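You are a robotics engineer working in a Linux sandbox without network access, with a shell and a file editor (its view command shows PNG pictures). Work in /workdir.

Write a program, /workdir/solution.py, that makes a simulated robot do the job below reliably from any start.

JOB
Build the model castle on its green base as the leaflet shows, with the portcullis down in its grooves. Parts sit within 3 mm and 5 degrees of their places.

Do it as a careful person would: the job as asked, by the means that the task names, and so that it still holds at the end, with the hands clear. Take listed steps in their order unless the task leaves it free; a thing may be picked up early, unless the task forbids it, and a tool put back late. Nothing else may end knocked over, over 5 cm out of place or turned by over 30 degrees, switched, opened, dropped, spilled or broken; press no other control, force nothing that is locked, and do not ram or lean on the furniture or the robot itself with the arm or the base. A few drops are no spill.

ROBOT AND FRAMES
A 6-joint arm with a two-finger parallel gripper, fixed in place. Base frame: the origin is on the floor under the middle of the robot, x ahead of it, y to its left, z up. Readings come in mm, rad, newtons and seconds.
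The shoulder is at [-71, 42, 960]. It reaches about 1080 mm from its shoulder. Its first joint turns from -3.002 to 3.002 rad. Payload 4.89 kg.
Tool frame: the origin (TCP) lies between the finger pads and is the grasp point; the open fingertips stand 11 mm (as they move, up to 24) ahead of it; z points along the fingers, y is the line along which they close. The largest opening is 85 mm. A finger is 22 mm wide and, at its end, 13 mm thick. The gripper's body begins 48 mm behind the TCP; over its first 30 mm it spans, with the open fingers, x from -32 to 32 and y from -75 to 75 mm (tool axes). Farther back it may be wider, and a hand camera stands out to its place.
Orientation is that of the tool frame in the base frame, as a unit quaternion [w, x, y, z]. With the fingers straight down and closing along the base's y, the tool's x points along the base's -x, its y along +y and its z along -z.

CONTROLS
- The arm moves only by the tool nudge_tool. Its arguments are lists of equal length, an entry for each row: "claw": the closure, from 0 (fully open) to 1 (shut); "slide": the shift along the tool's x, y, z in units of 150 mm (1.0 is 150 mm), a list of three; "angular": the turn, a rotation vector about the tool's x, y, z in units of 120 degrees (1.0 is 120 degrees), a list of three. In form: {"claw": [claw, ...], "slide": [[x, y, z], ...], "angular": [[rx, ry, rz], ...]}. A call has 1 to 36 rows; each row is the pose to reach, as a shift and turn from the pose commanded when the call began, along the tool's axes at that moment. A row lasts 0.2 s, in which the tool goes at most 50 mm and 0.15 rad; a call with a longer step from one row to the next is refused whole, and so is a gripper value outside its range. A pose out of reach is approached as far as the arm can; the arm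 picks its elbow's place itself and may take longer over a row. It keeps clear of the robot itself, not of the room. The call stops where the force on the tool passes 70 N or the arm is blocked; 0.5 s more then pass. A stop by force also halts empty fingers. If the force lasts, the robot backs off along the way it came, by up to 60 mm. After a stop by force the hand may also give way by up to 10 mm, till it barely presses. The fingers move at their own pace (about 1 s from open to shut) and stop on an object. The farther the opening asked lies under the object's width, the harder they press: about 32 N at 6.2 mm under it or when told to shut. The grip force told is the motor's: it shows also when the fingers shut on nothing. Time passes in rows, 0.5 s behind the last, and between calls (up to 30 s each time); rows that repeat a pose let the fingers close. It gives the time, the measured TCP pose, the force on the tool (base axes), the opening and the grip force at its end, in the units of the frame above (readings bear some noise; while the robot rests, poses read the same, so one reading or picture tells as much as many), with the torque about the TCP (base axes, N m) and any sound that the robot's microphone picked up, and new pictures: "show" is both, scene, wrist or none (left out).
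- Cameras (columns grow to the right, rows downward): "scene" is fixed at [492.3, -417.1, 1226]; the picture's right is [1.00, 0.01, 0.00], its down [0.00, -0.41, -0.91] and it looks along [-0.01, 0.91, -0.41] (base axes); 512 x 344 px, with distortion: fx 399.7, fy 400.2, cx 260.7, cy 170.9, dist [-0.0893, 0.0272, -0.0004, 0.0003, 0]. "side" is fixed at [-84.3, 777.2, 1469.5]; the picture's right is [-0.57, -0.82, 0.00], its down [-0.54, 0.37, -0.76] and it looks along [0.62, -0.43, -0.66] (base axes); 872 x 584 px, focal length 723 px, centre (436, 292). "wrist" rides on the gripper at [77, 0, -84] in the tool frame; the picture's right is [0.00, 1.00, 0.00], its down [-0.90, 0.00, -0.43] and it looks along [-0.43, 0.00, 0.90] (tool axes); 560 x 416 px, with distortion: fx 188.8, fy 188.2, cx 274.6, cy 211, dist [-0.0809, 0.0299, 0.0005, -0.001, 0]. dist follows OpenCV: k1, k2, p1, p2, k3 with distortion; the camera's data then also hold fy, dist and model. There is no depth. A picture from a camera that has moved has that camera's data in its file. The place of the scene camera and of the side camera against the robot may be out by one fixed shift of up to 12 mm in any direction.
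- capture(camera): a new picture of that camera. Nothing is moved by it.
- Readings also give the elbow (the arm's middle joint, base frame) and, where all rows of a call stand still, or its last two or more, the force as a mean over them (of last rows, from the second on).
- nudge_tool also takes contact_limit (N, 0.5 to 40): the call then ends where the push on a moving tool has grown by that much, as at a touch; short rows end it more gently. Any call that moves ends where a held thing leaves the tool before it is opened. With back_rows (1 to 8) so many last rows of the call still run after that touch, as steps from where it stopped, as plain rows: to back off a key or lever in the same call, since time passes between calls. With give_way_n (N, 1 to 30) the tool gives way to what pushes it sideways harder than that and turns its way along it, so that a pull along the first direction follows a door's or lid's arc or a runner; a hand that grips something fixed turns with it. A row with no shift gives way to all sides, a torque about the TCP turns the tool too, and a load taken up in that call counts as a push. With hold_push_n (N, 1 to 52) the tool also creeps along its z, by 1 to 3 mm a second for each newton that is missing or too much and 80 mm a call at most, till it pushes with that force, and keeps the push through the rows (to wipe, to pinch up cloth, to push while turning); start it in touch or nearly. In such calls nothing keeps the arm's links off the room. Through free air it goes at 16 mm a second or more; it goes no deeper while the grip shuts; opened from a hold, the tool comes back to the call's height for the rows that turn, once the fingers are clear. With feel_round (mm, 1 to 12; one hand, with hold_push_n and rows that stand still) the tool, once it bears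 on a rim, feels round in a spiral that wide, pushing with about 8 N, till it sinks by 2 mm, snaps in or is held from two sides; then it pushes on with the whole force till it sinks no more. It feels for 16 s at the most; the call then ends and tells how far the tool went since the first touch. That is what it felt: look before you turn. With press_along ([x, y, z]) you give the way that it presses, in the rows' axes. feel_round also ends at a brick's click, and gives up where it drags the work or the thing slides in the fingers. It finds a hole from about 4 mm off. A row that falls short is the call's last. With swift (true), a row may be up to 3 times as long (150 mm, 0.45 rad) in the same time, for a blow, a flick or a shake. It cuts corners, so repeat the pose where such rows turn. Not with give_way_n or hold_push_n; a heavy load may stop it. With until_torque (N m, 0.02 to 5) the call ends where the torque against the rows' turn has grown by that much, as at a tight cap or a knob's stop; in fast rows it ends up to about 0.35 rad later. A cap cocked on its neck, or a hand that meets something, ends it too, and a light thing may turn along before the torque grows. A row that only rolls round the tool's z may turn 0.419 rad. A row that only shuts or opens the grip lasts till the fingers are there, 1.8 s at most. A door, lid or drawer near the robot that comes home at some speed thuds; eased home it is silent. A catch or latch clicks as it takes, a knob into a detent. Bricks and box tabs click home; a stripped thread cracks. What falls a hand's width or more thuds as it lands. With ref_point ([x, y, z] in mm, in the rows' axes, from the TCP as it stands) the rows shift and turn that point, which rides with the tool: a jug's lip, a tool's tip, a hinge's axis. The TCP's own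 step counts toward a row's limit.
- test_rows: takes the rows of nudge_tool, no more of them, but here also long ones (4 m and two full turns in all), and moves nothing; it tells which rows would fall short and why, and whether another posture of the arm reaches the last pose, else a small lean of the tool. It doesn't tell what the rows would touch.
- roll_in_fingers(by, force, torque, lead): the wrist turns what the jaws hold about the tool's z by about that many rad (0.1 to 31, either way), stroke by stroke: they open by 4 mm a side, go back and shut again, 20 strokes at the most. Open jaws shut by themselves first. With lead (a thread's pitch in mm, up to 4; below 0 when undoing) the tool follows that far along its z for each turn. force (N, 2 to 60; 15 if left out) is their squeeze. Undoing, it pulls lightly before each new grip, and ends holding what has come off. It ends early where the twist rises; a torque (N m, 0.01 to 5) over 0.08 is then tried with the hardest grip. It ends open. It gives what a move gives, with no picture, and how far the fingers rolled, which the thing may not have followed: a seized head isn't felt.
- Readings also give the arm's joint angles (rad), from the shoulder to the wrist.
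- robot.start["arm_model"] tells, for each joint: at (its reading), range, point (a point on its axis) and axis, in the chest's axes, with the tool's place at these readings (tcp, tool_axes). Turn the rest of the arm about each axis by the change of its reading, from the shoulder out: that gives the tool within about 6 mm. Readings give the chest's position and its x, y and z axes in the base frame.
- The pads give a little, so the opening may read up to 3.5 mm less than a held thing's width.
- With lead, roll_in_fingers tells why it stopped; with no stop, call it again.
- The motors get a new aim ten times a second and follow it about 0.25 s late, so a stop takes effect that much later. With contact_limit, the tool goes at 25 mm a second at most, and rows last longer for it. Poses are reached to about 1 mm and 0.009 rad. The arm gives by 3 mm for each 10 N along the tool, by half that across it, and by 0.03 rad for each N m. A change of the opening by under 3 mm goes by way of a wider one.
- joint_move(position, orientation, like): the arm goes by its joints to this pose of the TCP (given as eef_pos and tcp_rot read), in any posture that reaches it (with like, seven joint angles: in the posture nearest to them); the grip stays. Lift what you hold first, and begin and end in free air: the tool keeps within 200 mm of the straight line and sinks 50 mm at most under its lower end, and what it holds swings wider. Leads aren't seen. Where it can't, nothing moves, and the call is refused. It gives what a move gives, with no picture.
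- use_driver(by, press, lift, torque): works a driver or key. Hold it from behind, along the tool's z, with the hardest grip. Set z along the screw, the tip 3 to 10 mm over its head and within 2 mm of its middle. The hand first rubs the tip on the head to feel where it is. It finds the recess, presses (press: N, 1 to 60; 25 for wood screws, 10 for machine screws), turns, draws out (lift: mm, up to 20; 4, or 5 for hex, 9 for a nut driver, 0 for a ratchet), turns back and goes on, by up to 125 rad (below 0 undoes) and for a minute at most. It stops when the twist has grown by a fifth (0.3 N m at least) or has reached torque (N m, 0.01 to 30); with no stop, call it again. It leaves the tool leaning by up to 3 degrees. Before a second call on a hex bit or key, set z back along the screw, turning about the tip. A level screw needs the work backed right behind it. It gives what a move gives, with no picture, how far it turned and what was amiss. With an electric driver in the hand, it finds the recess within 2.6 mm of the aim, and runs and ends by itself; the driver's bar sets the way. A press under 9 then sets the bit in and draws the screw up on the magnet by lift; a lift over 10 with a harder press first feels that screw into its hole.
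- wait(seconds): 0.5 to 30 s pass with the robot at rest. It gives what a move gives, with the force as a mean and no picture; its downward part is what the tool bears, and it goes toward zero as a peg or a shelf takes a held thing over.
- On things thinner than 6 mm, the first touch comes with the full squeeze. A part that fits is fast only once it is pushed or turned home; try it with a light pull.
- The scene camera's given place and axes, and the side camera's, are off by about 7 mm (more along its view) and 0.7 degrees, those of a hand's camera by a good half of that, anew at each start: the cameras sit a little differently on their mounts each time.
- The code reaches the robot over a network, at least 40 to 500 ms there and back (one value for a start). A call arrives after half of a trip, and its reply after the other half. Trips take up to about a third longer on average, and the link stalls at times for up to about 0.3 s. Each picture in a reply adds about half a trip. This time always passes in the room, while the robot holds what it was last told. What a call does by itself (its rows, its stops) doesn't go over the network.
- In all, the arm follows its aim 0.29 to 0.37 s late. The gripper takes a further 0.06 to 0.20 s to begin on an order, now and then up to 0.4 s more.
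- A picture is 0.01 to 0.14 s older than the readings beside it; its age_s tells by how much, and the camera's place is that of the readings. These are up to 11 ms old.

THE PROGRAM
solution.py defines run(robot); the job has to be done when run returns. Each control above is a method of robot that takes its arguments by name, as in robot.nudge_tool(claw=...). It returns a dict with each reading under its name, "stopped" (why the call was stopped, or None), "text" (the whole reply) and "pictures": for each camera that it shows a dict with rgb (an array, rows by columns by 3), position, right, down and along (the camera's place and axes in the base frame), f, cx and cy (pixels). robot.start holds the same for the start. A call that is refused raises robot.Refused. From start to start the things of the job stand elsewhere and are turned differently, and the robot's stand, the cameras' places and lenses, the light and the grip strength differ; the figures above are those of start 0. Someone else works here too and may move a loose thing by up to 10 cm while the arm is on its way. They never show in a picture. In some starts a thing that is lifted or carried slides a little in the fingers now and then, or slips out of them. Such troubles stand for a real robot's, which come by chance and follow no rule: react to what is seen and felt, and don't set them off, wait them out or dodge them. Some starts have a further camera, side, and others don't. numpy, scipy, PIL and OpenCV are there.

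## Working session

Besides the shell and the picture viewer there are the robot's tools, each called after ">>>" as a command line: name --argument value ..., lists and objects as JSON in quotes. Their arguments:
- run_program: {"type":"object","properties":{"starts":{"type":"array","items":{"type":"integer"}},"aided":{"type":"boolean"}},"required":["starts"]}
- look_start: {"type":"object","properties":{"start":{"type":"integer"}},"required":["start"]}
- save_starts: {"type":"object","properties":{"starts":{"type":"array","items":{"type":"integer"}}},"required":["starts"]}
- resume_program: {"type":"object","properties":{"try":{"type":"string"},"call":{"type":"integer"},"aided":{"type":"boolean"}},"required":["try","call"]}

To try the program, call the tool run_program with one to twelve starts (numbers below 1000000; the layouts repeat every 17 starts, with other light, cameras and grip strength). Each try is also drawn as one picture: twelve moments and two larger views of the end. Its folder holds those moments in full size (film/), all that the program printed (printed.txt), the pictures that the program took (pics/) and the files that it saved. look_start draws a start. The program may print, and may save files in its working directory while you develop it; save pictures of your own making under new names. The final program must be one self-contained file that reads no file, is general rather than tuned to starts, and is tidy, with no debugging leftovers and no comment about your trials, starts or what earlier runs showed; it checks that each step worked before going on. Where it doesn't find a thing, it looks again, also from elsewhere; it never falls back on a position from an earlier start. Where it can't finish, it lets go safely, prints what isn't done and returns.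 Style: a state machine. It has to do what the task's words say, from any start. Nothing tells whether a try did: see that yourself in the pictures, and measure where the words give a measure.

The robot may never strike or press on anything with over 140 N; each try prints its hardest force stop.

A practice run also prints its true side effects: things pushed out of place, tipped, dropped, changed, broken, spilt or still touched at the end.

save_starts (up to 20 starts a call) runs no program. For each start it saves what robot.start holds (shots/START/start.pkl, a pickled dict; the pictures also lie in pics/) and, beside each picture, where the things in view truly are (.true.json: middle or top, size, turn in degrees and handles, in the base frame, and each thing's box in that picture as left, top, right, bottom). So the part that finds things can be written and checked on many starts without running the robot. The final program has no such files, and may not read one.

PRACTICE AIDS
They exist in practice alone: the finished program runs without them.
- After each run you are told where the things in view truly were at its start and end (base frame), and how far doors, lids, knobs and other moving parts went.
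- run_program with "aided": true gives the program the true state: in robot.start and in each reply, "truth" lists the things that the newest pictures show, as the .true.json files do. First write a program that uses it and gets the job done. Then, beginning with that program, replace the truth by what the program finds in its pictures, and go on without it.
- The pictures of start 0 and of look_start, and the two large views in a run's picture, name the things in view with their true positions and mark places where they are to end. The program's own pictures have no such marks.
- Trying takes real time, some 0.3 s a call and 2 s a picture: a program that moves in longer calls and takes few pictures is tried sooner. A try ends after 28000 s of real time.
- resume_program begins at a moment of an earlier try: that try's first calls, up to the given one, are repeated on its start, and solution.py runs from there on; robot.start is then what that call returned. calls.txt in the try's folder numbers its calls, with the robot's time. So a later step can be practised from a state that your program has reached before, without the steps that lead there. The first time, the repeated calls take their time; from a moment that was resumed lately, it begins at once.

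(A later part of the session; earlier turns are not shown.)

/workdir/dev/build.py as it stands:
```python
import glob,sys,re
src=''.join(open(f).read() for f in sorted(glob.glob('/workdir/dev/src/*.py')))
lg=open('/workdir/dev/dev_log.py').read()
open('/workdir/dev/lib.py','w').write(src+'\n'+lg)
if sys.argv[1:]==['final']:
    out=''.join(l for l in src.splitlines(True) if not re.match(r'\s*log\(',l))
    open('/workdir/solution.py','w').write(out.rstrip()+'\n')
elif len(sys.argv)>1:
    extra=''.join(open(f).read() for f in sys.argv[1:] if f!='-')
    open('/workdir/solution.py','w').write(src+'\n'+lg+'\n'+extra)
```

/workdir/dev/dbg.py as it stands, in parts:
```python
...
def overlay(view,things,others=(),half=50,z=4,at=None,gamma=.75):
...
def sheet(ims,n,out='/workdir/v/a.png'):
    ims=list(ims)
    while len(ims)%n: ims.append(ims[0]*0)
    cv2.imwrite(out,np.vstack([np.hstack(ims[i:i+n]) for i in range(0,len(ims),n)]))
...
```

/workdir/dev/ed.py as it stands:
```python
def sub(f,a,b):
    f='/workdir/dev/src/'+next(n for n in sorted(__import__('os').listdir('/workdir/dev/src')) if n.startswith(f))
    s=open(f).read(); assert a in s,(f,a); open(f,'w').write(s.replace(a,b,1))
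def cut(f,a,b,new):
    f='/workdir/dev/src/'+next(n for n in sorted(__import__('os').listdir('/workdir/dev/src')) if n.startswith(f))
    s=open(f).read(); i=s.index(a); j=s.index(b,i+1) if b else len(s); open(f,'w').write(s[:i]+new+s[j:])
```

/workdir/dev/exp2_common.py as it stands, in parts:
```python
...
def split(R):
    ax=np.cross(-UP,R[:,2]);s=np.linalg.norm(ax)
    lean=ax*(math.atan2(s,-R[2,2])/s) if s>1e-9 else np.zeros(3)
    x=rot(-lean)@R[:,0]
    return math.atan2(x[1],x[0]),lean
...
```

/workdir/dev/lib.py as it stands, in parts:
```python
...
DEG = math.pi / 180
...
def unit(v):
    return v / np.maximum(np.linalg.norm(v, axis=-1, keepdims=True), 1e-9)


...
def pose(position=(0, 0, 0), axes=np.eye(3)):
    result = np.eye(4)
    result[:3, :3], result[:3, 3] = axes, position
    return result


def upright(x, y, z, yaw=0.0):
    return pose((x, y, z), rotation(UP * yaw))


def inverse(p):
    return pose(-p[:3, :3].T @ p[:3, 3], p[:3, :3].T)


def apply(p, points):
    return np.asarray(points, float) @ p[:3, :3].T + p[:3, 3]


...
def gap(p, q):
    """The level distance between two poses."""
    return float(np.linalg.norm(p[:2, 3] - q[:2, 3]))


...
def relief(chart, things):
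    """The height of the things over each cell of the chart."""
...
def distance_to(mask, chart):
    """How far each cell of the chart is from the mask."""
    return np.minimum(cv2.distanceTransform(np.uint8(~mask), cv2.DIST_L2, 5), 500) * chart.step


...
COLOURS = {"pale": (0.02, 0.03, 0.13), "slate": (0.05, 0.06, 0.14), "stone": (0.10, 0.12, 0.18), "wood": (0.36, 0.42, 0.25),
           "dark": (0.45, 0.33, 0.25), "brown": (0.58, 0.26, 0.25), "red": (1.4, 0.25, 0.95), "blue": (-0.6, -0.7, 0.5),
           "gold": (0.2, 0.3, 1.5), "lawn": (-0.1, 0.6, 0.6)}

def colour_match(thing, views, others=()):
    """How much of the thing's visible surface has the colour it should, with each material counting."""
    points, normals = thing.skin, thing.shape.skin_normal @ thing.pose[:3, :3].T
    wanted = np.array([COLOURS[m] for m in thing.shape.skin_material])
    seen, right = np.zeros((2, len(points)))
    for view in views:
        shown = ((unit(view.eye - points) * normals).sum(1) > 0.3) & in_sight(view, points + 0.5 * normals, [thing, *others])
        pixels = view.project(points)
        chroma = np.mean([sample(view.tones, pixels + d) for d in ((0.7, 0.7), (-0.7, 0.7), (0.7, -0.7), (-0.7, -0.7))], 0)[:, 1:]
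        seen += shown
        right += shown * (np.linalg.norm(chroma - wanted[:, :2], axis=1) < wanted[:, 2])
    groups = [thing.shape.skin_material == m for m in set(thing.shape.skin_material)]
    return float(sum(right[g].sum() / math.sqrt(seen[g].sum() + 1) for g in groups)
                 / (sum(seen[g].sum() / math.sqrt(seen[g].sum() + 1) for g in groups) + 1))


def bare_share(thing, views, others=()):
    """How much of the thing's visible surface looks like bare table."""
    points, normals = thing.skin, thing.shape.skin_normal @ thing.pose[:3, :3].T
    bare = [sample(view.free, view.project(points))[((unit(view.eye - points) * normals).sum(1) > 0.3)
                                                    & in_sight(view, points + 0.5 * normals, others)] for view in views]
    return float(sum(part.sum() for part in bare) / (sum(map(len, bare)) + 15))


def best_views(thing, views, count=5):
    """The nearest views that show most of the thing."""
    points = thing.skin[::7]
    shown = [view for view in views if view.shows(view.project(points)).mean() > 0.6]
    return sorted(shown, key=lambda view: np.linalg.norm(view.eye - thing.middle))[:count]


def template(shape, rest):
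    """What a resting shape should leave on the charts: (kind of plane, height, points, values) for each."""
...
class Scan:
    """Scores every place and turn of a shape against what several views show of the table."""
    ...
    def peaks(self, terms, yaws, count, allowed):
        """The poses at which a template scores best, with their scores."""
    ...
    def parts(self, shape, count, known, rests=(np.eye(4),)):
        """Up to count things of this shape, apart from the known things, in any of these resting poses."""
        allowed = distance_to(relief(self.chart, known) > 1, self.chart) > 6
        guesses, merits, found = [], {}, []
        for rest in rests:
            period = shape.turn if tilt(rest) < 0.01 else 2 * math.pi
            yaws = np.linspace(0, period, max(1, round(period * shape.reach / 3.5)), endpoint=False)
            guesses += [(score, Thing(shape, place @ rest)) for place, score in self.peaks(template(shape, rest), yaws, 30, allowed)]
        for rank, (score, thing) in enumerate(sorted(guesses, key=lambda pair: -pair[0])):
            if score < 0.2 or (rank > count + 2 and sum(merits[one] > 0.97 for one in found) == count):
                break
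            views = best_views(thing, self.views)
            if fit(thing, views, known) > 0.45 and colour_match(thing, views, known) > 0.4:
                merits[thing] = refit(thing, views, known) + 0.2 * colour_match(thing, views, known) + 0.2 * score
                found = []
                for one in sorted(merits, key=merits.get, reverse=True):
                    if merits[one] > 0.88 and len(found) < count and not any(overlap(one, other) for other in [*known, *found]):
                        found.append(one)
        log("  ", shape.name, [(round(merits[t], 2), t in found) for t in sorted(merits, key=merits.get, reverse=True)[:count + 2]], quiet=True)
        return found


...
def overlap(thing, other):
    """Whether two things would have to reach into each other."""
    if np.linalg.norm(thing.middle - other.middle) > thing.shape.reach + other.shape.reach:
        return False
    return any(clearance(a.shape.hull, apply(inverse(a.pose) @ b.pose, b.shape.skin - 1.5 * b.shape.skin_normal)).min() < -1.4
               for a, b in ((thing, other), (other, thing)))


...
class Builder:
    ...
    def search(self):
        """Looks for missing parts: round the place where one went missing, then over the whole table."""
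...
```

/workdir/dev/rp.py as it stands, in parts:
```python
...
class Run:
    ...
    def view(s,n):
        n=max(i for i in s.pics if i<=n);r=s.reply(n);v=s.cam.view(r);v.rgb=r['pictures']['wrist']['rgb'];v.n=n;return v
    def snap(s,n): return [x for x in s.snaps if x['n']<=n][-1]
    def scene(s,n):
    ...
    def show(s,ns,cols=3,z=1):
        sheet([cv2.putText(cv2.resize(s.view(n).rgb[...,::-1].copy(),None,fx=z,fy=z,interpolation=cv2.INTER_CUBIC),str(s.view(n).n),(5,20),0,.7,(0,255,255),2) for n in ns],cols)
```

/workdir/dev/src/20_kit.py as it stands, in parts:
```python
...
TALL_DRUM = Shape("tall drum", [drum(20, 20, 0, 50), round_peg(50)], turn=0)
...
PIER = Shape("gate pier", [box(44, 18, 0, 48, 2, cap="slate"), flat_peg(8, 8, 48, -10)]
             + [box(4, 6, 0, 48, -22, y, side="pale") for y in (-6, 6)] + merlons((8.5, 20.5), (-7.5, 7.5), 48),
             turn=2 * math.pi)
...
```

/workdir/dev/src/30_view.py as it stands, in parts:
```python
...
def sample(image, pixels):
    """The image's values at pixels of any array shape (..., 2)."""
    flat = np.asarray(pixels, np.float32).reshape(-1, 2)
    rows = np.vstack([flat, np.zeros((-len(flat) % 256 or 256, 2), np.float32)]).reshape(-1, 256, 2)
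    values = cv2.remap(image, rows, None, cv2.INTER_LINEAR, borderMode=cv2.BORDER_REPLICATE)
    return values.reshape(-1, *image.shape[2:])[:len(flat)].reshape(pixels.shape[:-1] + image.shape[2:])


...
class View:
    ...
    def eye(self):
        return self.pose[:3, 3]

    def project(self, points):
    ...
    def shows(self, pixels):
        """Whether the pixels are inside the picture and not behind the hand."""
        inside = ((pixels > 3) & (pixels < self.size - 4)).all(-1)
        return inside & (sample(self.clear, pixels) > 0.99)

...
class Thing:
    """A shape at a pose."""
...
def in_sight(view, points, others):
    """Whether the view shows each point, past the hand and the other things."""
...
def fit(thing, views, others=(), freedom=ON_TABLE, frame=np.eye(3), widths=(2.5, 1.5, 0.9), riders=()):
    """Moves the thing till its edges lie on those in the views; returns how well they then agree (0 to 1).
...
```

```bash
cd /workdir/dev; python3 sm.py 011
```

```text
== 011_start0 cpu 105 calls 437 | Stopped, since the cone roof does not sit right. Not built in: keep roof, turret
   [184] SEAT short wall: in hand 0.59 [-0.1 -0.2 -0.4] [ 0.1 -0.3 -0.3] 0.58 [ 3.6 -0.2 -2.6] [ 0.2  2.1 -0. ]
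   [261] RELEASE portcullis: placed 0.83 [ 1.2 -4.3  0.1] 1.9
   [266] GRASP lintel: follow 0.35 2.9 0.0 col 0.0 bare 0.62
   [266] GRASP lintel: no grasp None [-2.5 -1.3 -1.7]
   [272] SEARCH lintel
   [433] RELEASE cone roof: placed 0.89 [-2.2 -3.7  5.5] 0.1 TRUTH red cone roof [ 2.  3. -6.] tilt 0
== 011_start10 cpu 65 calls 196 | Stopped, since there is no room to set the long wall down. Not built in: long wall, short 
   [114] RELEASE tall drum: 4 tries
   [126] CARRY tall drum: SLID in hand 0.62 [-0.5 -0.3 -2.7] [ 0.4 -0.4 -0. ] 0.81 [-0.5 -0.5 22.1] [ 0.3 17.3 -0.4]
   [128] SEAT tall drum: SLID in hand 0.80 [-0.1 -0.1 -0.2] [-0.2 -0.2  0.1] 0.88 [-1.4  0.2 -4.6] [  0.1 -17.3   0. ]
   [173] SEAT long wall: in hand 0.47 [ 0.9 -0.1 -0.3] [ 0.5 -0.1 -0.1] 0.64 [ 22.9   0.3 -15.2] [-1.4  9.2  2.5]
   [173] SEAT long wall: SLID in hand 0.47 [ 0.9 -0.1 -0.3] [ 0.5 -0.1 -0.1] 0.64 [ 22.9   0.3 -15.2] [-1.4  9.2  2.5]
   [173] SEAT long wall: over [-20.9   8.   24. ] STOP
   [173] SEAT long wall: over [-20.8   8.7  16. ] STOP
   [173] SEAT long wall: over [-20.7   8.6  15.6] STOP
   [173] SEAT long wall: over [-20.3   8.6  15.7] STOP
   [173] SEAT long wall: over [-20.1   9.   15.7] STOP
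   [173] SEAT long wall: over [-19.8   8.9  15.8] STOP
   [173] SEAT long wall: over [-19.6   8.8  16.1] STOP
== 011_start23 cpu 122 calls 514 | The castle is built.
   [154] SEAT long wall: in hand 0.61 [-0.6  0.1  0.8] [-0.2 -0.   0.2] 0.62 [-1.4  0.3  1.3] [-0.6 -0.3  0.1]
   [186] RELEASE long wall: 5 tries
   [301] RELEASE portcullis: placed 0.76 [ 0.  -4.1  0. ] 0.9
   [507] INSPECT None: final short drum 0.79 3.3 0.4
   [507] INSPECT None: final short drum 0.83 2.3 1.4
== 011_start25 cpu 87 calls 266 | Stopped, since there is no room to set the short wall down. Not built in: short wall, shor
   [75] RELEASE keep: 5 tries
   [128] SEARCH tall drum
   [171] RELEASE tall drum: 4 tries
   [201] CARRY long wall: in hand 0.48 [-0.1  0.4  2.7] [ 0.1 -0.4 -0. ] 0.67 [-0.8 -0.2 13.9] [ 0.6 -0.1  0.1]
   [201] CARRY long wall: SLID in hand 0.48 [-0.1  0.4  2.7] [ 0.1 -0.4 -0. ] 0.67 [-0.8 -0.2 13.9] [ 0.6 -0.1  0.1]
   [229] RELEASE long wall: 5 tries
   [244] SEAT short wall: in hand 0.59 [ 0.6  0.2 -1.3] [ 0.  -0.4  0.2] 0.74 [ -8.6  -0.5 -18.1] [ -0.1 -20.4   1.6]
   [244] SEAT short wall: SLID in hand 0.59 [ 0.6  0.2 -1.3] [ 0.  -0.4  0.2] 0.74 [ -8.6  -0.5 -18.1] [ -0.1 -20.4   1.6]
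   [244] SEAT short wall: over [-6.2  8.4 24.9] STOP
   [244] SEAT short wall: over [-6.1  8.8 24.7] STOP
   [244] SEAT short wall: over [-6.   9.1 24.6] STOP
   [244] SEAT short wall: over [-5.8  8.9 24.6] STOP
   [244] SEAT short wall: over [-5.3  9.6 24.8] STOP
   [244] SEAT short wall: over [-5.3  9.4 24.8] STOP
   ... 1 more
== 011_start3 cpu 176 calls 475 | Stopped, since I could not find a missing part. Not built in: gate pier, portcullis, linte
   [150] SEAT long wall: over [-0.3  2.   6.6] STOP
   [150] SEAT long wall: over [-0.4  0.4  7.2] STOP
   [177] RELEASE long wall: 5 tries
   [191] SEAT short wall: in hand 0.60 [ 0.6  0.2 -0.3] [-0.1  0.3  0.2] 0.62 [-0.4  0.1 -4.7] [-0.  -2.6  0.1]
   [235] CARRY gate pier: dropped time: 440.2
   [238] SEARCH gate pier
   [238] SEARCH gate pier: search [('gate pier', 1)] TRUTH tall tower drum [-248. -494. -766.] tilt 90; gate pier [-362.  -62.  -19.] tilt 90
   [265] RELEASE gate pier: placed 0.78 [-0.3 -0.2  0.1] 0.3 TRUTH tall tower drum [-247. -494. -766.] tilt 90; gate pier [-154.    9.  -37.] tilt 90
   [268] SEARCH gate pier
   [268] SEARCH gate pier: search [('gate pier', 1)] TRUTH tall tower drum [-247. -494. -766.] tilt 90; gate pier [-154.    9.  -37.] tilt 90
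   [290] SEARCH gate pier
   [290] SEARCH gate pier: search [('gate pier', 1)] TRUTH tall tower drum [-247. -494. -766.] tilt 90; gate pier [-154.    9.  -37.] tilt 90
   [313] SEARCH gate pier
   [313] SEARCH gate pier: search [('gate pier', 1)] TRUTH tall tower drum [-247. -494. -766.] tilt 90; gate pier [-154.    9.  -37.] tilt 90
   ... 13 more
== 011_start4 cpu 167 calls 343 | Stopped, since I could not find a missing part. Not built in: tall drum, long wall, short 
   [11] SURVEY None: survey 3 18 TRUTH tall tower drum [-15. 168.  11.] tilt 0; gate pier [-549.   98.    0.] tilt 0
   [53] RELEASE keep: placed 0.83 [-0.3 -0.9  0. ] 0.7 TRUTH tall tower drum [-15. 168.  11.] tilt 0; gate pier [-549.   99.    0.] tilt 0
   [79] RELEASE tall drum: placed 0.89 [ 0.2 -0.6 -0.1] 0.3 TRUTH tall tower drum [-15. 168.  11.] tilt 0; gate pier [-549.   98.    0.] tilt 0
   [103] RELEASE tall drum: placed 0.88 [0.2 0.1 0.1] 0.1 TRUTH tall tower drum [-15. 168.  11.] tilt 0; gate pier [-549.   99.    0.] tilt 0
   [133] RELEASE tall drum: 4 tries
   [133] RELEASE tall drum: placed 0.88 [-0.3 -0.3 -0.2] 0.2 TRUTH tall tower drum [-15. 168.  11.] tilt 0; gate pier [-549.   98.    0.] tilt 0
   [136] SEARCH tall drum
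   [136] SEARCH tall drum: search [('tall drum', 1), ('gate pier', 1)] TRUTH tall tower drum [-15. 168.  11.] tilt 0; gate pier [-549.   98.    0.] tilt 0
   [158] SEARCH tall drum
   [158] SEARCH tall drum: search [('tall drum', 1), ('gate pier', 1)] TRUTH tall tower drum [-15. 168.  11.] tilt 0; gate pier [-549.   98.    0.] tilt 0
   [181] SEARCH tall drum
   [181] SEARCH tall drum: search [('tall drum', 1), ('gate pier', 1)] TRUTH tall tower drum [-15. 168.  11.] tilt 0; gate pier [-549.   98.    0.] tilt 0
   [204] SEARCH tall drum
   [204] SEARCH tall drum: search [('tall drum', 1), ('gate pier', 1)] TRUTH tall tower drum [-15. 168.  11.] tilt 0; gate pier [-549.   98.    0.] tilt 0
   ... 11 more
== 011_start5 cpu 105 calls 997 | Stopped, since there is no room to set the lintel down. Not built in: lintel, battlement, 
   [40] CARRY keep: dropped time: 124.4
   [43] SEARCH keep
   [160] SEAT long wall: in hand 0.59 [ 1.  -0.  -0.3] [ 0.2  0.6 -0.1] 0.60 [ 3.9  0.2 -2.1] [0.1 2.2 0.4]
   [206] RELEASE short wall: 4 tries
   [258] RELEASE short wall: 5 tries
   [295] SEAT gate pier: SLID in hand 0.67 [-0.3 -0.2 -0.3] [ 0.1 -0.9 -0.2] 0.76 [-17.3  -0.6  10.7] [ -0.3 -10.2  -1.6]
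   [295] SEAT gate pier: over [-16.3   0.3   4. ] STOP
   [317] SEAT portcullis: over [ 0.1  0.3 54.5] STOP
   [317] SEAT portcullis: over [ 0.1  0.5 54.4] STOP
   [317] SEAT portcullis: over [-0.7  0.2 54.1] STOP
   [559] SEAT portcullis: over [ 1.5  0.3 52.7] STOP
   [559] SEAT portcullis: over [ 0.4 -0.  52.6] STOP
   [920] RELEASE portcullis: 52 tries
   [933] CARRY lintel: SLID in hand 0.76 [ 0.6  0.2 -0.4] [-0.3  0.3  0.1] 0.80 [ -4.2  -0.  -13.8] [  0.3 -19.   -0.1]
   ... 25 more
== 011_start9 cpu 72 calls 191 | Stopped, since there is no room to set the long wall down. Not built in: long wall, short 
   [12] SURVEY None: survey 3 19 TRUTH gate pier [ 331. -186.   -0.] tilt 0
   [53] RELEASE keep: placed 0.84 [0.1 0.  0.2] 0.3 TRUTH gate pier [ 331. -186.   -0.] tilt 0
   [79] RELEASE tall drum: placed 0.86 [ 0.3 -0.4 -0.2] 0.1 TRUTH gate pier [ 331. -186.   -0.] tilt 0
   [102] RELEASE tall drum: placed 0.89 [-0.1 -0.2  0.3] 0.1 TRUTH gate pier [ 330. -187.   -0.] tilt 0
   [125] RELEASE tall drum: placed 0.88 [-0.1  0.1  0. ] 0.1 TRUTH gate pier [ 331. -186.   -0.] tilt 0
   [148] RELEASE tall drum: placed 0.88 [ 0.6 -0.3 -0.2] 0.1 TRUTH gate pier [ 331. -186.   -0.] tilt 0
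   [165] CARRY long wall: SLID in hand 0.71 [-0.   0.2 -0.4] [-0.1 -0.2 -0.2] 0.76 [  2.8  -0.9 -10. ] [-0.2 -2.4  0.9]
   [167] SEAT long wall: in hand 0.52 [-0.2 -0.1 -0.7] [ 0.1 -1.1 -0.3] 0.64 [ 0.1  0.6 -7.1] [ 0.1 -3.8 -0.6]
   [167] SEAT long wall: SLID in hand 0.52 [-0.2 -0.1 -0.7] [ 0.1 -1.1 -0.3] 0.64 [ 0.1  0.6 -7.1] [ 0.1 -3.8 -0.6]
   [167] SEAT long wall: over [-1.   8.2 15.3] STOP
   [167] SEAT long wall: over [-1.   8.5 14.5] STOP
   [167] SEAT long wall: over [-1.   8.5 14.6] STOP
   [167] SEAT long wall: over [-0.7  8.5 15.1] STOP
   [167] SEAT long wall: over [-0.9  8.1 14.6] STOP
   ... 2 more
```

```bash
cd /workdir/dev; sed -n '/^\[223\]/,/^\[240\]/p' ../runs/011_start3/out.txt | head -20 | cut -c1-140; python3 - <<'E'
from rp import *
for name,a,b in (('011_start3',229,239),('011_start5',38,44)):
    R=Run(name)
    for n in range(a,b):
        nm,kw,r=R.calls[n];print(n,r['time'],len(kw.get('claw',[])),r['eef_pos'],r['grip_width'],r['ft_force'],r['stopped'],r.get('sound'),'PIC' if r['pictures'] else '')
R=Run('011_start3');print(R.calls[237][2].keys());print(R.calls[237][2]['text'][-300:])
R.show([223,226,233,238,240,241],3)
E
```

```text
229 426.8 1 [280.3, 537.7, 827.6] 40.5 [0.1, -0.4, -0.1] None None 
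230 427.7 1 [280.0, 538.9, 824.7] 40.5 [0.5, 0.6, 0.4] None None 
231 429.8 1 [280.7, 537.5, 791.9] 40.5 [-0.3, 0.9, 0.0] None None 
232 431.2 3 [280.7, 537.5, 792.0] 40.5 [-0.9, 0.8, -0.4] None None PIC
233 432.3 1 [279.5, 538.3, 791.0] 40.5 [0.2, 0.6, -0.2] None None 
234 434.0 2 [279.4, 538.3, 791.0] 18.3 [-0.6, -0.1, -0.1] None None 
235 435.3 2 [280.7, 538.4, 806.0] 18.3 [1.0, 0.2, 0.2] None None 
236 436.8 2 [279.5, 538.3, 852.3] 18.3 [0.6, 0.4, 0.0] None None 
237 439.0 8 [367.8, 445.0, 874.8] 0.0 [-0.7, 0.2, 0.3] stopped in row 8: the held thing left the tool; the commanded pose is now the measured one None PIC
238 440.2 2 [367.7, 445.1, 874.9] 0.0 [-0.3, -0.3, 0.0] None None PIC
38 115.3 1 [623.1, 518.4, 802.1] 64.4 [0.2, 0.0, 1.2] None None 
39 117.6 2 [623.1, 518.4, 802.2] 42.0 [-0.2, 0.1, 0.3] None None 
40 118.7 2 [623.8, 517.4, 817.6] 42.0 [0.4, -0.2, -2.3] None None 
41 120.4 2 [625.0, 517.2, 861.9] 42.0 [0.4, 0.2, -1.3] None None 
42 123.1 11 [428.9, 438.4, 857.4] 0.3 [0.3, 0.2, 0.4] stopped in row 11: the held thing left the tool; the commanded pose is now the measured one None PIC
43 124.4 2 [429.9, 439.2, 858.1] 0.3 [-0.3, 0.8, 0.2] None None PIC
dict_keys(['stopped', 'text', 'time', 'eef_pos', 'tcp_rot', 'ft_force', 'mean force', 'wrist_torque', 'grip_width', 'grasp_force', 'joint angles', 'elbow', "joints allow a turn about the tool's z of", 'chest position', 'chest axes', 'stopped in row 8', 'truth', 'pictures'])
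 2.248, 1.707, -1.515]
elbow: [146.2, 98.5, 1364.2]
joints allow a turn about the tool's z of: [4.538, -1.396]
chest position: [-0.1, 0.1, 960.0]
chest axes: [[1.0, 0.0, 0.0], [0.0, 1.0, 0.0], [0.0, 0.0, 1.0]]
stopped in row 8: the held thing left the tool; the commanded pose is now the measured one
```

View /workdir/v/a.png

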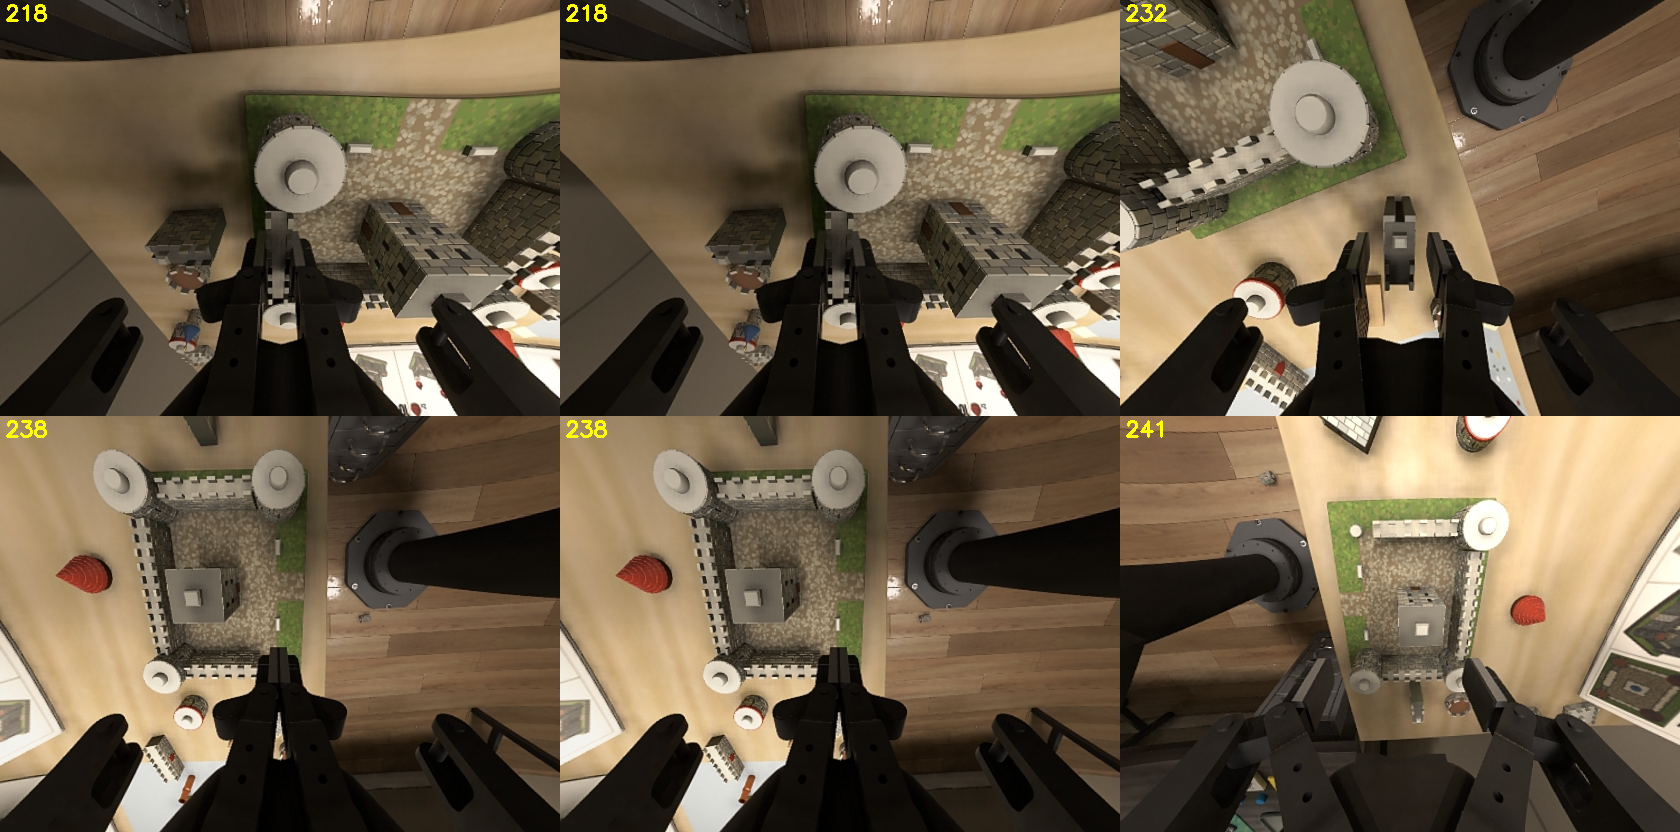

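```bash
cd /workdir/dev; sed -n '7,26p' ../runs/011_start5/out.txt | cut -c1-140; sed -n '/^\[117\]/,/^\[135\]/p' ../runs/011_start10/out.txt | head -18 | cut -c1-140; python3 - <<'E'
from rp import *
ims=[]
def crop(R,n):
    v=R.view(n);return cv2.putText(cv2.resize((255*(v.rgb[90:330,160:400,::-1]/255.)**.7).astype(np.uint8),None,fx=1.9,fy=1.9,interpolation=cv2.INTER_CUBIC),f'{R.dir[-7:]} {v.n}',(5,20),0,.7,(0,255,255),2)
R=Run('011_start5');ims+=[crop(R,n) for n in (39,43,46)]
R=Run('011_start10');ims+=[crop(R,n) for n in (126,128,133)]
R=Run('011_start25');ims+=[crop(R,n) for n in (201,204)]
for name,rng in (('011_start10',range(122,131)),('011_start25',range(198,205))):
    R=Run(name)
    for n in rng:
        nm,kw,r=R.calls[n];print(n,r['time'],len(kw.get('claw',[])),r['eef_pos'],r['grip_width'],r['grasp_force'],r['ft_force'],r['stopped'],'PIC' if r['pictures'] else '')
sheet(ims,4)
E
```

```text
[33] 75s PLAN None
  errand [ 83. 212.   0.] cost 5.3 open 64 lean 0
[33] 75s APPROACH keep
  follow 0.85 0.5 0.2 col 0.95 bare 0.0
[34] 109s GRASP keep
  follow 0.87 0.5 0.1 col 0.93 bare 0.0
  closed 42.0 42 [-0.1  0.6  0.2] [-0.2  0.1  0.3]
[40] 119s CARRY keep
  dropped time: 124.4
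eef_pos: [429.9, 439.2, 858.1]
tcp_rot: [0.002,  None
[43] 124s SEARCH keep
  search [] 
[49] 143s PLAN keep
  errand [ 41. 118.   0.] cost 5.3 open 64 lean 0
[49] 143s APPROACH keep
  follow 0.83 0.0 0.4 col 0.94 bare 0.0
[50] 148s GRASP keep
  follow 0.87 0.2 0.1 col 0.89 bare 0.0
  closed 42.1 42 [-0.   0.5 -0.8] [-0.2 -0.4 -0.4]
[117] 237s PLAN tall drum
  errand [-173.  159.    0.] cost 5.3 open 62 lean 0
[117] 237s APPROACH tall drum
  follow 0.88 0.2 0.0 col 0.91 bare 0.01
[118] 241s GRASP tall drum
  follow 0.85 0.6 0.4 col 0.89 bare 0.0
  closed 39.8 40 [-0.2  0.5  0.2] [-0.2 -0.4 -0.1]
[126] 253s CARRY tall drum
  in hand 0.62 [-0.5 -0.3 -2.7] [ 0.4 -0.4 -0. ] 0.81 [-0.5 -0.5 22.1] [ 0.3 17.3 -0.4]
  SLID
  castle 0.87 [-0.9 -0.4] 0.0
[128] 258s SEAT tall drum
  in hand 0.80 [-0.1 -0.1 -0.2] [-0.2 -0.2  0.1] 0.88 [-1.4  0.2 -4.6] [  0.1 -17.3   0. ]
  SLID
  castle 0.84 [ 0.2 -0.4] -0.1
  over [-0.   0.3  8.9] None
  press [ 0.1  0.5 -1.7] [-0.4 -0.6  0.1] stop
[136] 268s RELEASE tall drum
122 247.9 3 [546.3, 592.9, 786.6] 62.8 0.0 [-0.7, -0.3, 0.0] None PIC
123 249.0 1 [546.3, 593.1, 784.5] 62.5 0.0 [0.3, -0.7, 0.9] None 
124 250.0 1 [546.0, 592.1, 784.8] 62.7 0.1 [-0.3, 0.2, -0.3] None 
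125 251.9 2 [546.0, 592.1, 784.9] 39.8 28.1 [-0.2, -0.4, -0.1] None 
126 253.1 2 [545.9, 592.1, 800.7] 39.8 7.5 [-0.6, 0.1, -1.1] None 
127 254.4 1 [545.7, 592.0, 824.8] 39.8 28.4 [0.7, 0.2, -0.5] None 
128 257.7 12 [452.1, 376.4, 840.8] 39.8 28.9 [1.0, -0.3, -0.2] None PIC
129 259.3 3 [432.6, 370.8, 837.5] 39.8 28.6 [-0.8, -0.3, 0.0] None 
130 260.4 1 [432.6, 370.8, 834.1] 39.8 28.7 [-1.0, -1.2, -0.6] None 
198 355.7 3 [715.8, 605.1, 782.3] 36.2 0.0 [-0.5, 0.5, 0.2] None PIC
199 356.8 1 [715.3, 603.5, 780.0] 36.2 0.1 [-0.4, 0.1, -0.4] None 
200 358.5 2 [715.3, 603.5, 779.8] 14.0 35.5 [-0.5, -0.5, 0.2] None 
201 359.6 2 [714.0, 603.0, 795.3] 14.0 14.1 [0.3, 0.4, 0.4] None 
202 361.2 2 [715.5, 602.2, 821.7] 14.0 35.1 [0.9, 0.3, -0.9] None 
203 364.0 10 [638.7, 446.0, 865.4] 14.0 34.3 [-0.2, -0.5, -0.1] None PIC
204 365.2 1 [639.8, 444.4, 864.6] 14.0 34.9 [1.0, -0.2, -0.9] None 
```

View /workdir/v/a.png

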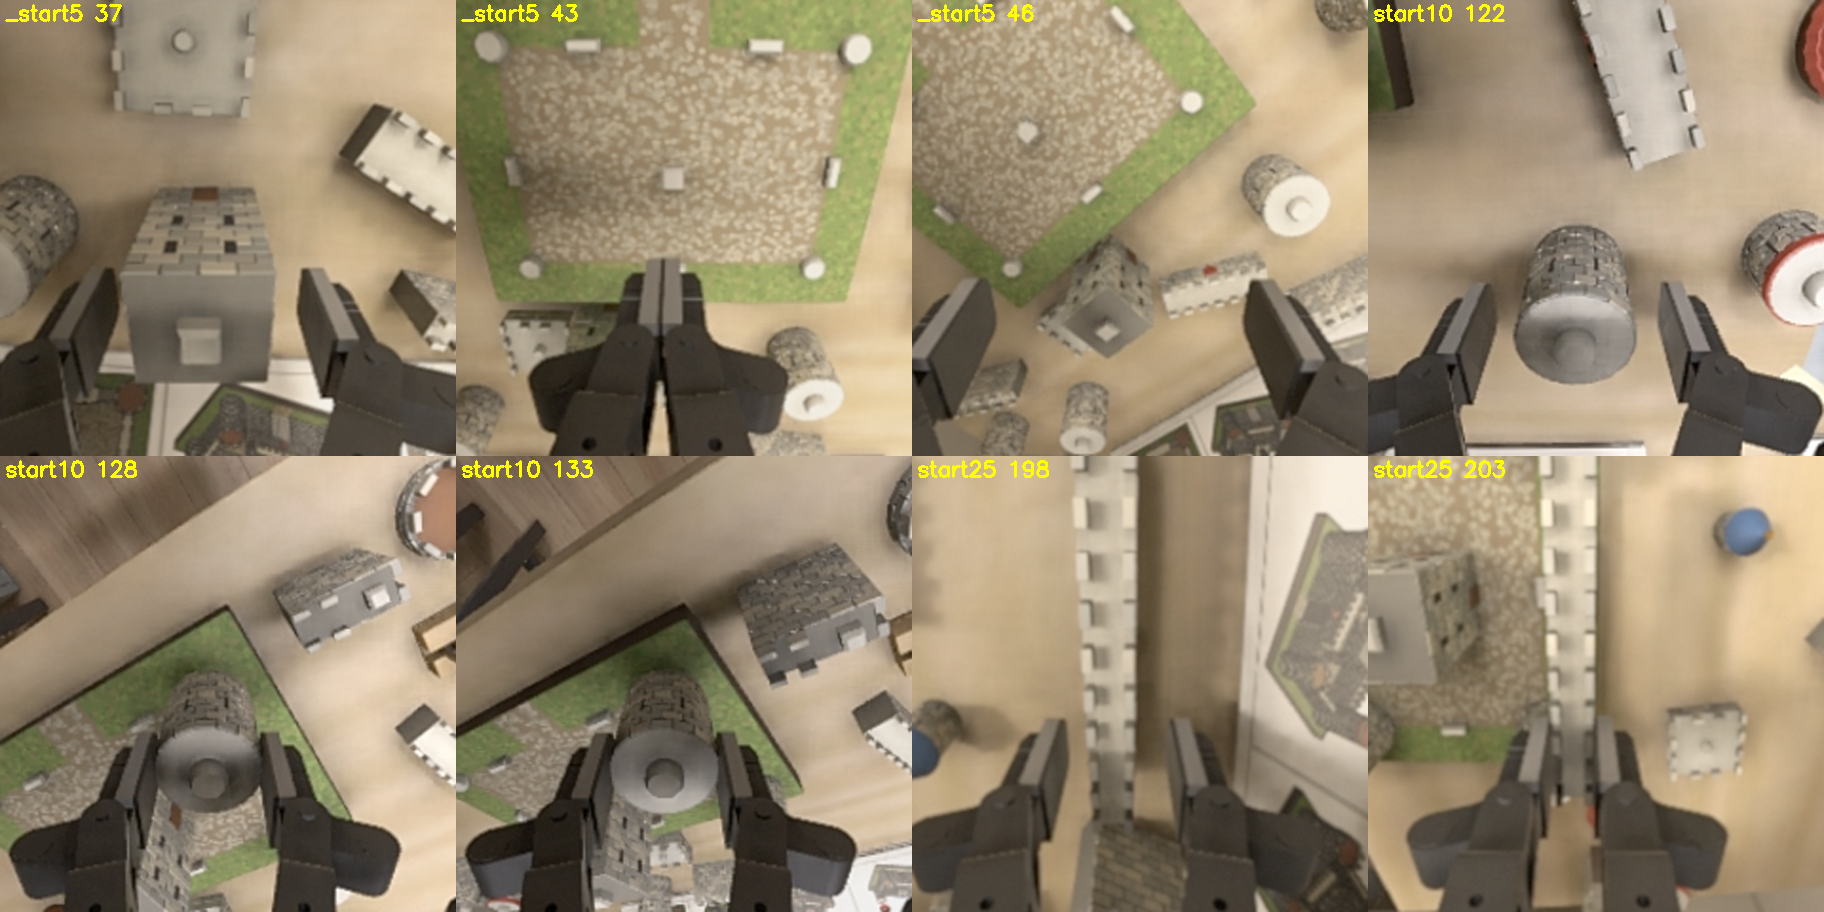

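```bash
cd /workdir/dev; cat > dips.py <<'E'
from rp import *
for d in sorted(glob.glob('/workdir/runs/%s*'%sys.argv[1])):
    R=Run(d.split('/')[-1]);k=None;out=[];cnt=0
    for n,(nm,kw,r) in enumerate(R.calls):
        if nm!='nudge_tool': continue
        if kw['claw'][0]==1.0:
            if k is None: k=n;F=r['grasp_force'];z0=r['eef_pos'][2];w=r['grip_width'];cnt+=1;gone=False
            elif not gone and (r['grasp_force']<F-5 or abs(r['grip_width']-w)>0.6):
                x=R.snap(n) if R.snaps else None
                out.append(f"  [{n}] +{n-k} {x and x['part'][0]} F {F}->{r['grasp_force']} w {w}->{r['grip_width']} dz {r['eef_pos'][2]-z0:.0f} {(r['stopped'] or '')[:40]}");gone=r['grip_width']<w-3
        else: k=None
    print(d[-11:],'grasps',cnt,'F',F);print('\n'.join(out[:8]))
E
python3 dips.py 01
```

```text
/010_start0 grasps 12 F 31.5

010_start23 grasps 11 F 24.9

010_start25 grasps 6 F 34.8

/011_start0 grasps 18 F 30.5

011_start10 grasps 6 F 28.5
  [126] +1 tall drum F 28.1->7.5 w 39.8->39.8 dz 16 
011_start23 grasps 20 F 28.1

011_start25 grasps 7 F 35.0
  [201] +1 long wall F 35.5->14.1 w 14.0->14.0 dz 16 
/011_start3 grasps 10 F 24.6
  [236] +2 gate pier F 24.2->5.3 w 18.3->18.3 dz 61 
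  [237] +3 gate pier F 24.2->18.6 w 18.3->0.0 dz 84 stopped in row 8: the held thing left th
/011_start4 grasps 4 F 37.1

/011_start5 grasps 13 F 22.0
  [42] +3 keep F 22.1->12.6 w 42.0->0.3 dz 55 stopped in row 11: the held thing left t
/011_start9 grasps 6 F 25.1
```

```bash
cd /workdir/dev; cat > t16.py <<'E'
from rp import *
ims=[]
for name,miss in (('011_start4',[(TALL_DRUM,416,696,0),(PIER,401,762,74)]),('011_start9',[(PIER,346,563,-37)])):
    R=Run(name);n=[x['n'] for x in R.snaps if x['state']=='PLAN'][0];n0=[x['n'] for x in R.snaps if x['state']=='SURVEY'][0]
    S=R.scene(n);V=[R.view(i) for i in R.pics if n0<i<=n];print([l for l in open(R.dir+'/all.txt').read().splitlines()[:36] if 'drum' in l or 'pier' in l or 'keep' in l or 'lintel' in l or 'short' in l])
    for sh,x,y,a in miss:
        t=Thing(sh,upright(x,y,S.table,a*DEG));vs=best_views(t,V)
        print(name,sh.name,round(fit(t,vs),2),round(colour_match(t,vs),2),[(o.shape.name,round(gap(o.pose,t.pose))) for o in S.things if overlap(o,t)])
        ims+=[overlay(v,[t]+[o for o in S.things if overlap(o,t)],half=60,z=2.5) for v in vs[:2]]
sheet(ims,6)
E
python3 t16.py
```

```text
['   short drum [(1.22, True), (1.14, True), (0.81, False)]', '   tall drum [(1.21, True), (1.18, True), (1.14, True), (0.76, False), (0.73, False), (0.72, False)]', '   keep [(1.13, True), (0.72, False)]', '   keep roof [(1.08, True)]', '   lintel [(1.02, True), (0.8, False), (0.72, False)]', '   gate pier [(1.08, True), (1.0, False), (0.88, False), (0.8, False)]', '   short wall [(1.05, True), (1.02, False), (1.02, True)]', '  survey 3 18 TRUTH tall tower drum [-15. 168.  11.] tilt 0; gate pier [-549.   98.    0.] tilt 0', '[32] 76s APPROACH keep', '[33] 112s GRASP keep', '[39] 122s CARRY keep']
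011_start4 tall drum 0.86 0.16 []
011_start4 gate pier 0.76 0.3 []
['   short drum [(1.21, True), (1.2, True), (0.85, False), (0.84, False)]', '   tall drum [(1.24, True), (1.23, True), (1.21, True), (1.19, True), (0.71, False)]', '   keep [(1.12, True)]', '   keep roof [(1.05, True), (0.66, False), (0.66, False)]', '   lintel [(1.03, True), (0.81, False), (0.79, False)]', '   gate pier [(1.07, True), (0.76, False), (0.76, False), (0.75, False)]', '   short wall [(1.03, True), (1.02, True)]', '  survey 3 19 TRUTH gate pier [ 331. -186.   -0.] tilt 0', '[33] 83s APPROACH keep', '[34] 119s GRASP keep', '[40] 129s CARRY keep']
011_start9 gate pier 0.81 0.85 [('gate pier', 0)]
```

View /workdir/v/a.png

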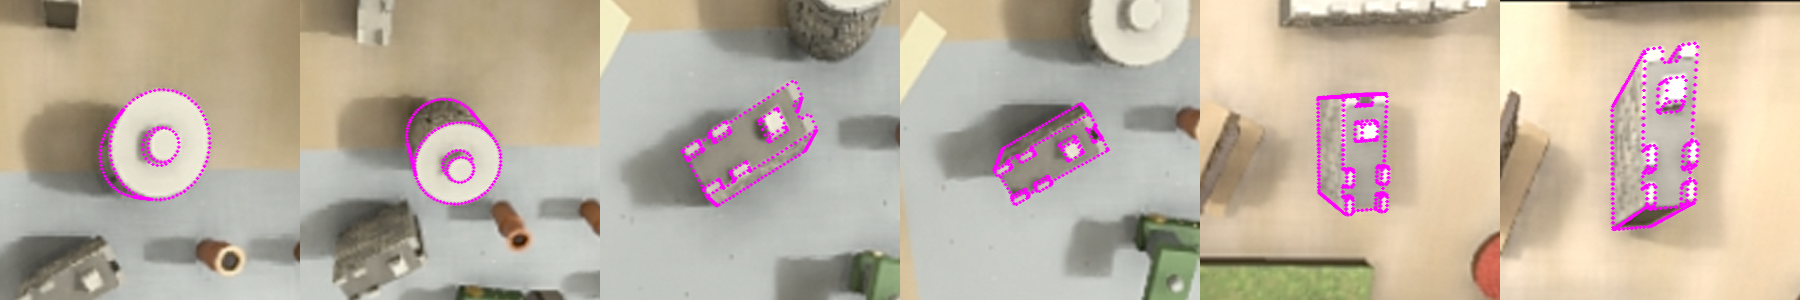

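```bash
cd /workdir/dev; python3 - <<'E'
from ed import *
cut('55','def colour_match','def bare_share','''def faces_seen(thing, view, others):
    """The pixels of the thing's skin, and which of them the view shows."""
    points, normals = thing.skin, thing.shape.skin_normal @ thing.pose[:3, :3].T
    return view.project(points), ((unit(view.eye - points) * normals).sum(1) > 0.3) & in_sight(view, points + 0.5 * normals, [thing, *others])


def colour_match(thing, views, others=()):
    """How much of the thing's visible surface has the colour it should, in warmer or cooler light; each material counts."""
    wanted = np.array([COLOURS[m] for m in thing.shape.skin_material])
    warmths = np.array([-0.2, -0.1, 0, 0.1])[:, None, None]
    seen, right = np.zeros(len(wanted)), np.zeros((len(warmths), len(wanted)))
    for view in views:
        pixels, shown = faces_seen(thing, view, others)
        chroma = np.mean([sample(view.tones, pixels + d) for d in product((-0.7, 0.7), repeat=2)], 0)[:, 1:]
        seen += shown
        right += shown * (np.linalg.norm(chroma - warmths - wanted[:, :2], axis=2) < wanted[:, 2])
    groups = [thing.shape.skin_material == m for m in set(thing.shape.skin_material)]
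    return float(sum(right[:, g].sum(1) / math.sqrt(seen[g].sum() + 1) for g in groups).max()
                 / (sum(seen[g].sum() / math.sqrt(seen[g].sum() + 1) for g in groups) + 1))


''')
cut('55','    points, normals = thing.skin, thing.shape.skin_normal @ thing.pose[:3, :3].T\n    bare','def best_views','''    bare = [sample(view.free, pixels)[shown] for view in views for pixels, shown in [faces_seen(thing, view, others)]]
    return float(sum(part.sum() for part in bare) / (sum(map(len, bare)) + 15))


''')
E
python3 build.py; sed -i 's/(PIER,346,563,-37)/(PIER,465,203,-54)/; s/;print(\[l for.*$//' t16.py; cat >> t16.py <<'E'
sc=Scan(S.chart,V);allowed=distance_to(relief(S.chart,S.things)>1,S.chart)>6
P=sc.peaks(template(PIER,np.eye(4)),np.linspace(0,6.283,68,endpoint=False),60,allowed)
print([(i,round(p[1],2),round(gap(p[0],t.pose))) for i,p in enumerate(P) if gap(p[0],t.pose)<25],P[0][1],P[29][1]);print([apply(inverse(S.base.pose),p[0][:3,3])[:2].round().tolist() for p in P[:30]])
E
python3 t16.py
```

```text
011_start4 tall drum 0.86 0.92 []
011_start4 gate pier 0.76 0.93 []
011_start9 gate pier 0.79 0.87 []
[(43, 0.25, 1)] 0.3563674986362457 0.26216691732406616
[[-498.0, 60.0], [-424.0, 24.0], [-374.0, 36.0], [-382.0, 148.0], [-376.0, 132.0], [-446.0, 58.0], [-472.0, 60.0], [-424.0, 6.0], [-480.0, -158.0], [330.0, 312.0], [-508.0, -114.0], [-380.0, -32.0], [-498.0, 318.0], [-422.0, 40.0], [-426.0, -10.0], [388.0, -156.0], [332.0, 330.0], [330.0, 294.0], [-494.0, 148.0], [-378.0, 112.0], [-408.0, -152.0], [-428.0, -26.0], [-316.0, 124.0], [378.0, -64.0], [-344.0, 310.0], [188.0, 284.0], [-492.0, 164.0], [-316.0, 78.0], [-508.0, -158.0], [-372.0, 310.0]]
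```

View /workdir/v/a.png

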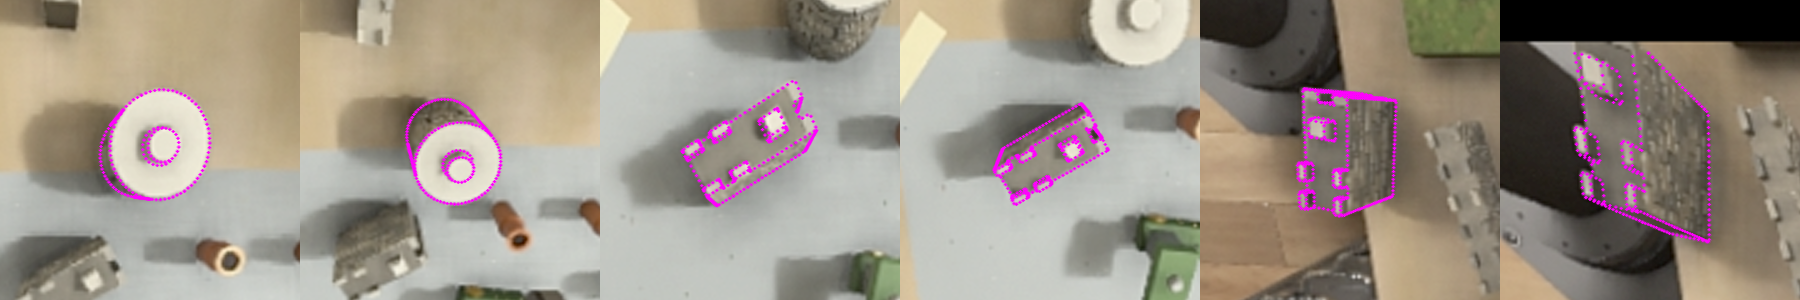

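```bash
cd /workdir/dev; python3 - <<'E'
from ed import *
sub('55','yaws, 30, allowed','yaws, 70, allowed')
E
cat > seats.py <<'E'
import sys,glob,re
for d in sorted(glob.glob(f'/workdir/runs/{sys.argv[1]}*')):
    L=open(d+'/out.txt').read().split('\n[')
    for i,b in enumerate(L):
        if ' SEAT ' in b.split('\n')[0] and 1<b.count('over')<(int(sys.argv[2]) if len(sys.argv)>2 else 7):
            f=lambda l:re.sub(r'\s+',' ',re.search(r'\[.*?\]',l).group(0)).replace('[ ','[')
            print(d[-7:],b.split('\n')[0].split(None,3)[0],b.split('\n')[0].split(None,3)[3],'| '.join(f(l) for l in (L[i-1]+b).split('\n') if 'in hand' in l),' '.join(('O' if 'over' in l else '')+f(l) for l in b.split('\n') if 'over' in l or 'press' in l)[:420],'=>',[f(l) for l in L[i+1].split('\n') if 'placed' in l])
E
python3 seats.py 011
```

```text
start10 96] tall drum [-0. -0. 0.8]| [-0.1 -0. 0.9] O[0.1 0.1 9.1] [-0.1 -0.2 5.9] O[0.4 1.5 8.6] [0.7 1.6 5.9] O[-1.5 0.8 8.8] [-1.5 0.7 6.1] O[-1. -1.1 8.3] [-0.2 -1.3 -0.8] => ['[-0.8 -1.1 -0.2]']
start23 154] long wall [-0.9 -0. 0.8]| [-0.6 0.1 0.8] O[-0.9 0.1 9.3] [-0.3 0.1 5.9] O[-0.1 1.9 8.4] [-0.1 2.1 6.3] O[-1.4 0.9 8.7] [-1.5 0.3 6. ] O[-0.8 -1.3 8.4] [-1.5 -1. 5.9] O[-0.5 -1. 9.1] [-0.2 -1.2 -0.7] => ['[-0.6 -0.9 -0.1]']
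start25 45] keep [1.4 0.2 2.1]| [1.3 0. 2.4] O[0.3 -0.1 9.2] [0.4 -0.1 6.1] O[-0.5 1.4 8.6] [-0.6 1.8 7.3] O[-1.8 -0.1 9.3] [-1.6 0.3 7.4] O[-1.8 -1.1 8.3] [-1.7 -1.3 7.3] O[0.5 -1.1 8.8] [0.6 -1.1 5. ] [0.4 -0.8 0.5] => ['[0. -0.4 0.4]']
start25 147] tall drum [0.5 0. -0.1]| [0.6 0.1 0.3] O[-0.1 0.4 9.6] [-0.3 0.2 6.1] O[-0.4 1.1 8.5] [-0.5 1.2 7. ] O[-1. -0. 8.4] [-0.6 0.5 6.1] O[-1.2 -1.2 8.3] [-0.5 -0.8 4.9] [-0.8 -0.7 0.3] => ['[-0.5 -0.4 0. ]']
start25 203] long wall [-0.1 0.4 2.7]| [0.3 -0.1 -0.4] O[-0.4 -0.5 8.5] [-0.5 0.1 7.5] O[-0.5 1.5 9.4] [-0.5 2.1 8.9] O[-1.5 0.5 9.3] [-1.7 0.2 9.1] O[-0.7 -1.5 8.7] [-0.3 -0.9 6.3] O[0.3 -1.5 9. ] [-0.5 -0.1 2. ] [-0.3 -0.1 2. ] => ['[-0.4 0.1 1.1]']
_start3 150] long wall [-0.2 0.2 0.4]| [-0.7 0.3 0.5] O[0.2 -0.1 9.2] [0. 0.7 6.3] O[-0.3 1.8 8.4] [-0.2 2.1 6.4] O[-0.3 2. 6.6] [-0.2 2.1 6.4] O[-0.4 0.4 7.2] [-0.3 1.2 6.4] O[0.8 -1. 9.1] [1.6 -1. -0.5] => ['[0.1 -1. 0. ]']
_start4 118] tall drum [0.9 0.1 -0.5]| [0.6 0. -0.1] O[0.1 0.2 8.4] [-0.3 0.4 6.4] O[-0.2 1.2 9. ] [-0.1 1.3 7.4] O[-1.4 0.1 9.1] [-1.1 -0.1 6.8] O[-1.2 -0.9 8.7] [-0.4 -0.9 3.8] [-0.5 -0.7 0.4] => ['[-0.3 -0.3 -0.2]']
_start5 185] short wall [-0.2 -0. -0.1]| [0.5 0.3 -0.4] O[0.3 -0.1 9.1] [0.5 -0. 6. ] O[-0.5 1.5 8.8] [-1.1 1.7 7.5] O[-1.6 0.7 8.8] [-0.9 0.8 6.8] O[-1. -1.1 8.5] [-0.3 -0.6 4.3] [-0.3 -0.7 0.3] => ['[0. -0.4 0.2]']
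_start5 220] short wall [-0.6 0. 0.1]| [0.7 -0.1 -1. ] O[-0.3 0.1 8.5] [-0.3 -0.4 6.5] O[-0.2 1.4 9.1] [-0.6 1.6 7.9] O[-1.8 1.2 9. ] [-1.9 1.1 8. ] O[-1.6 -1. 8.8] [-1.8 -1. 7.9] O[-0.4 -1.7 9. ] [0.1 -0.6 5.7] [0.3 -0.6 0.9] => ['[0. -0.2 0.3]']
_start5 885] portcullis [1.6 -0.2 0.5]| [1.7 -0.2 0.5] O[-0.4 -0.5 50. ] [-0.8 0.1 38.9] [-0.1 -0.6 26.1] [0.2 0.1 14.9] [0.6 0.3 3.3] [0.3 0.6 2.8] [0.3 0.6 2.8] [0.3 0.6 2.8] [0.2 0.5 2.8] [0.3 0.4 2.8] O[1.9 -1.8 50.1] [3. -1.9 49.3] O[2.6 0.9 49.5] [2.3 1. 37.6] [1.3 0.9 26. ] [1. -0.8 13.8] [0.6 0.3 2.5] [0.6 0.4 2.5] [0.6 0.4 2.5] => ['[0.5 -0.2 0.1]']
```

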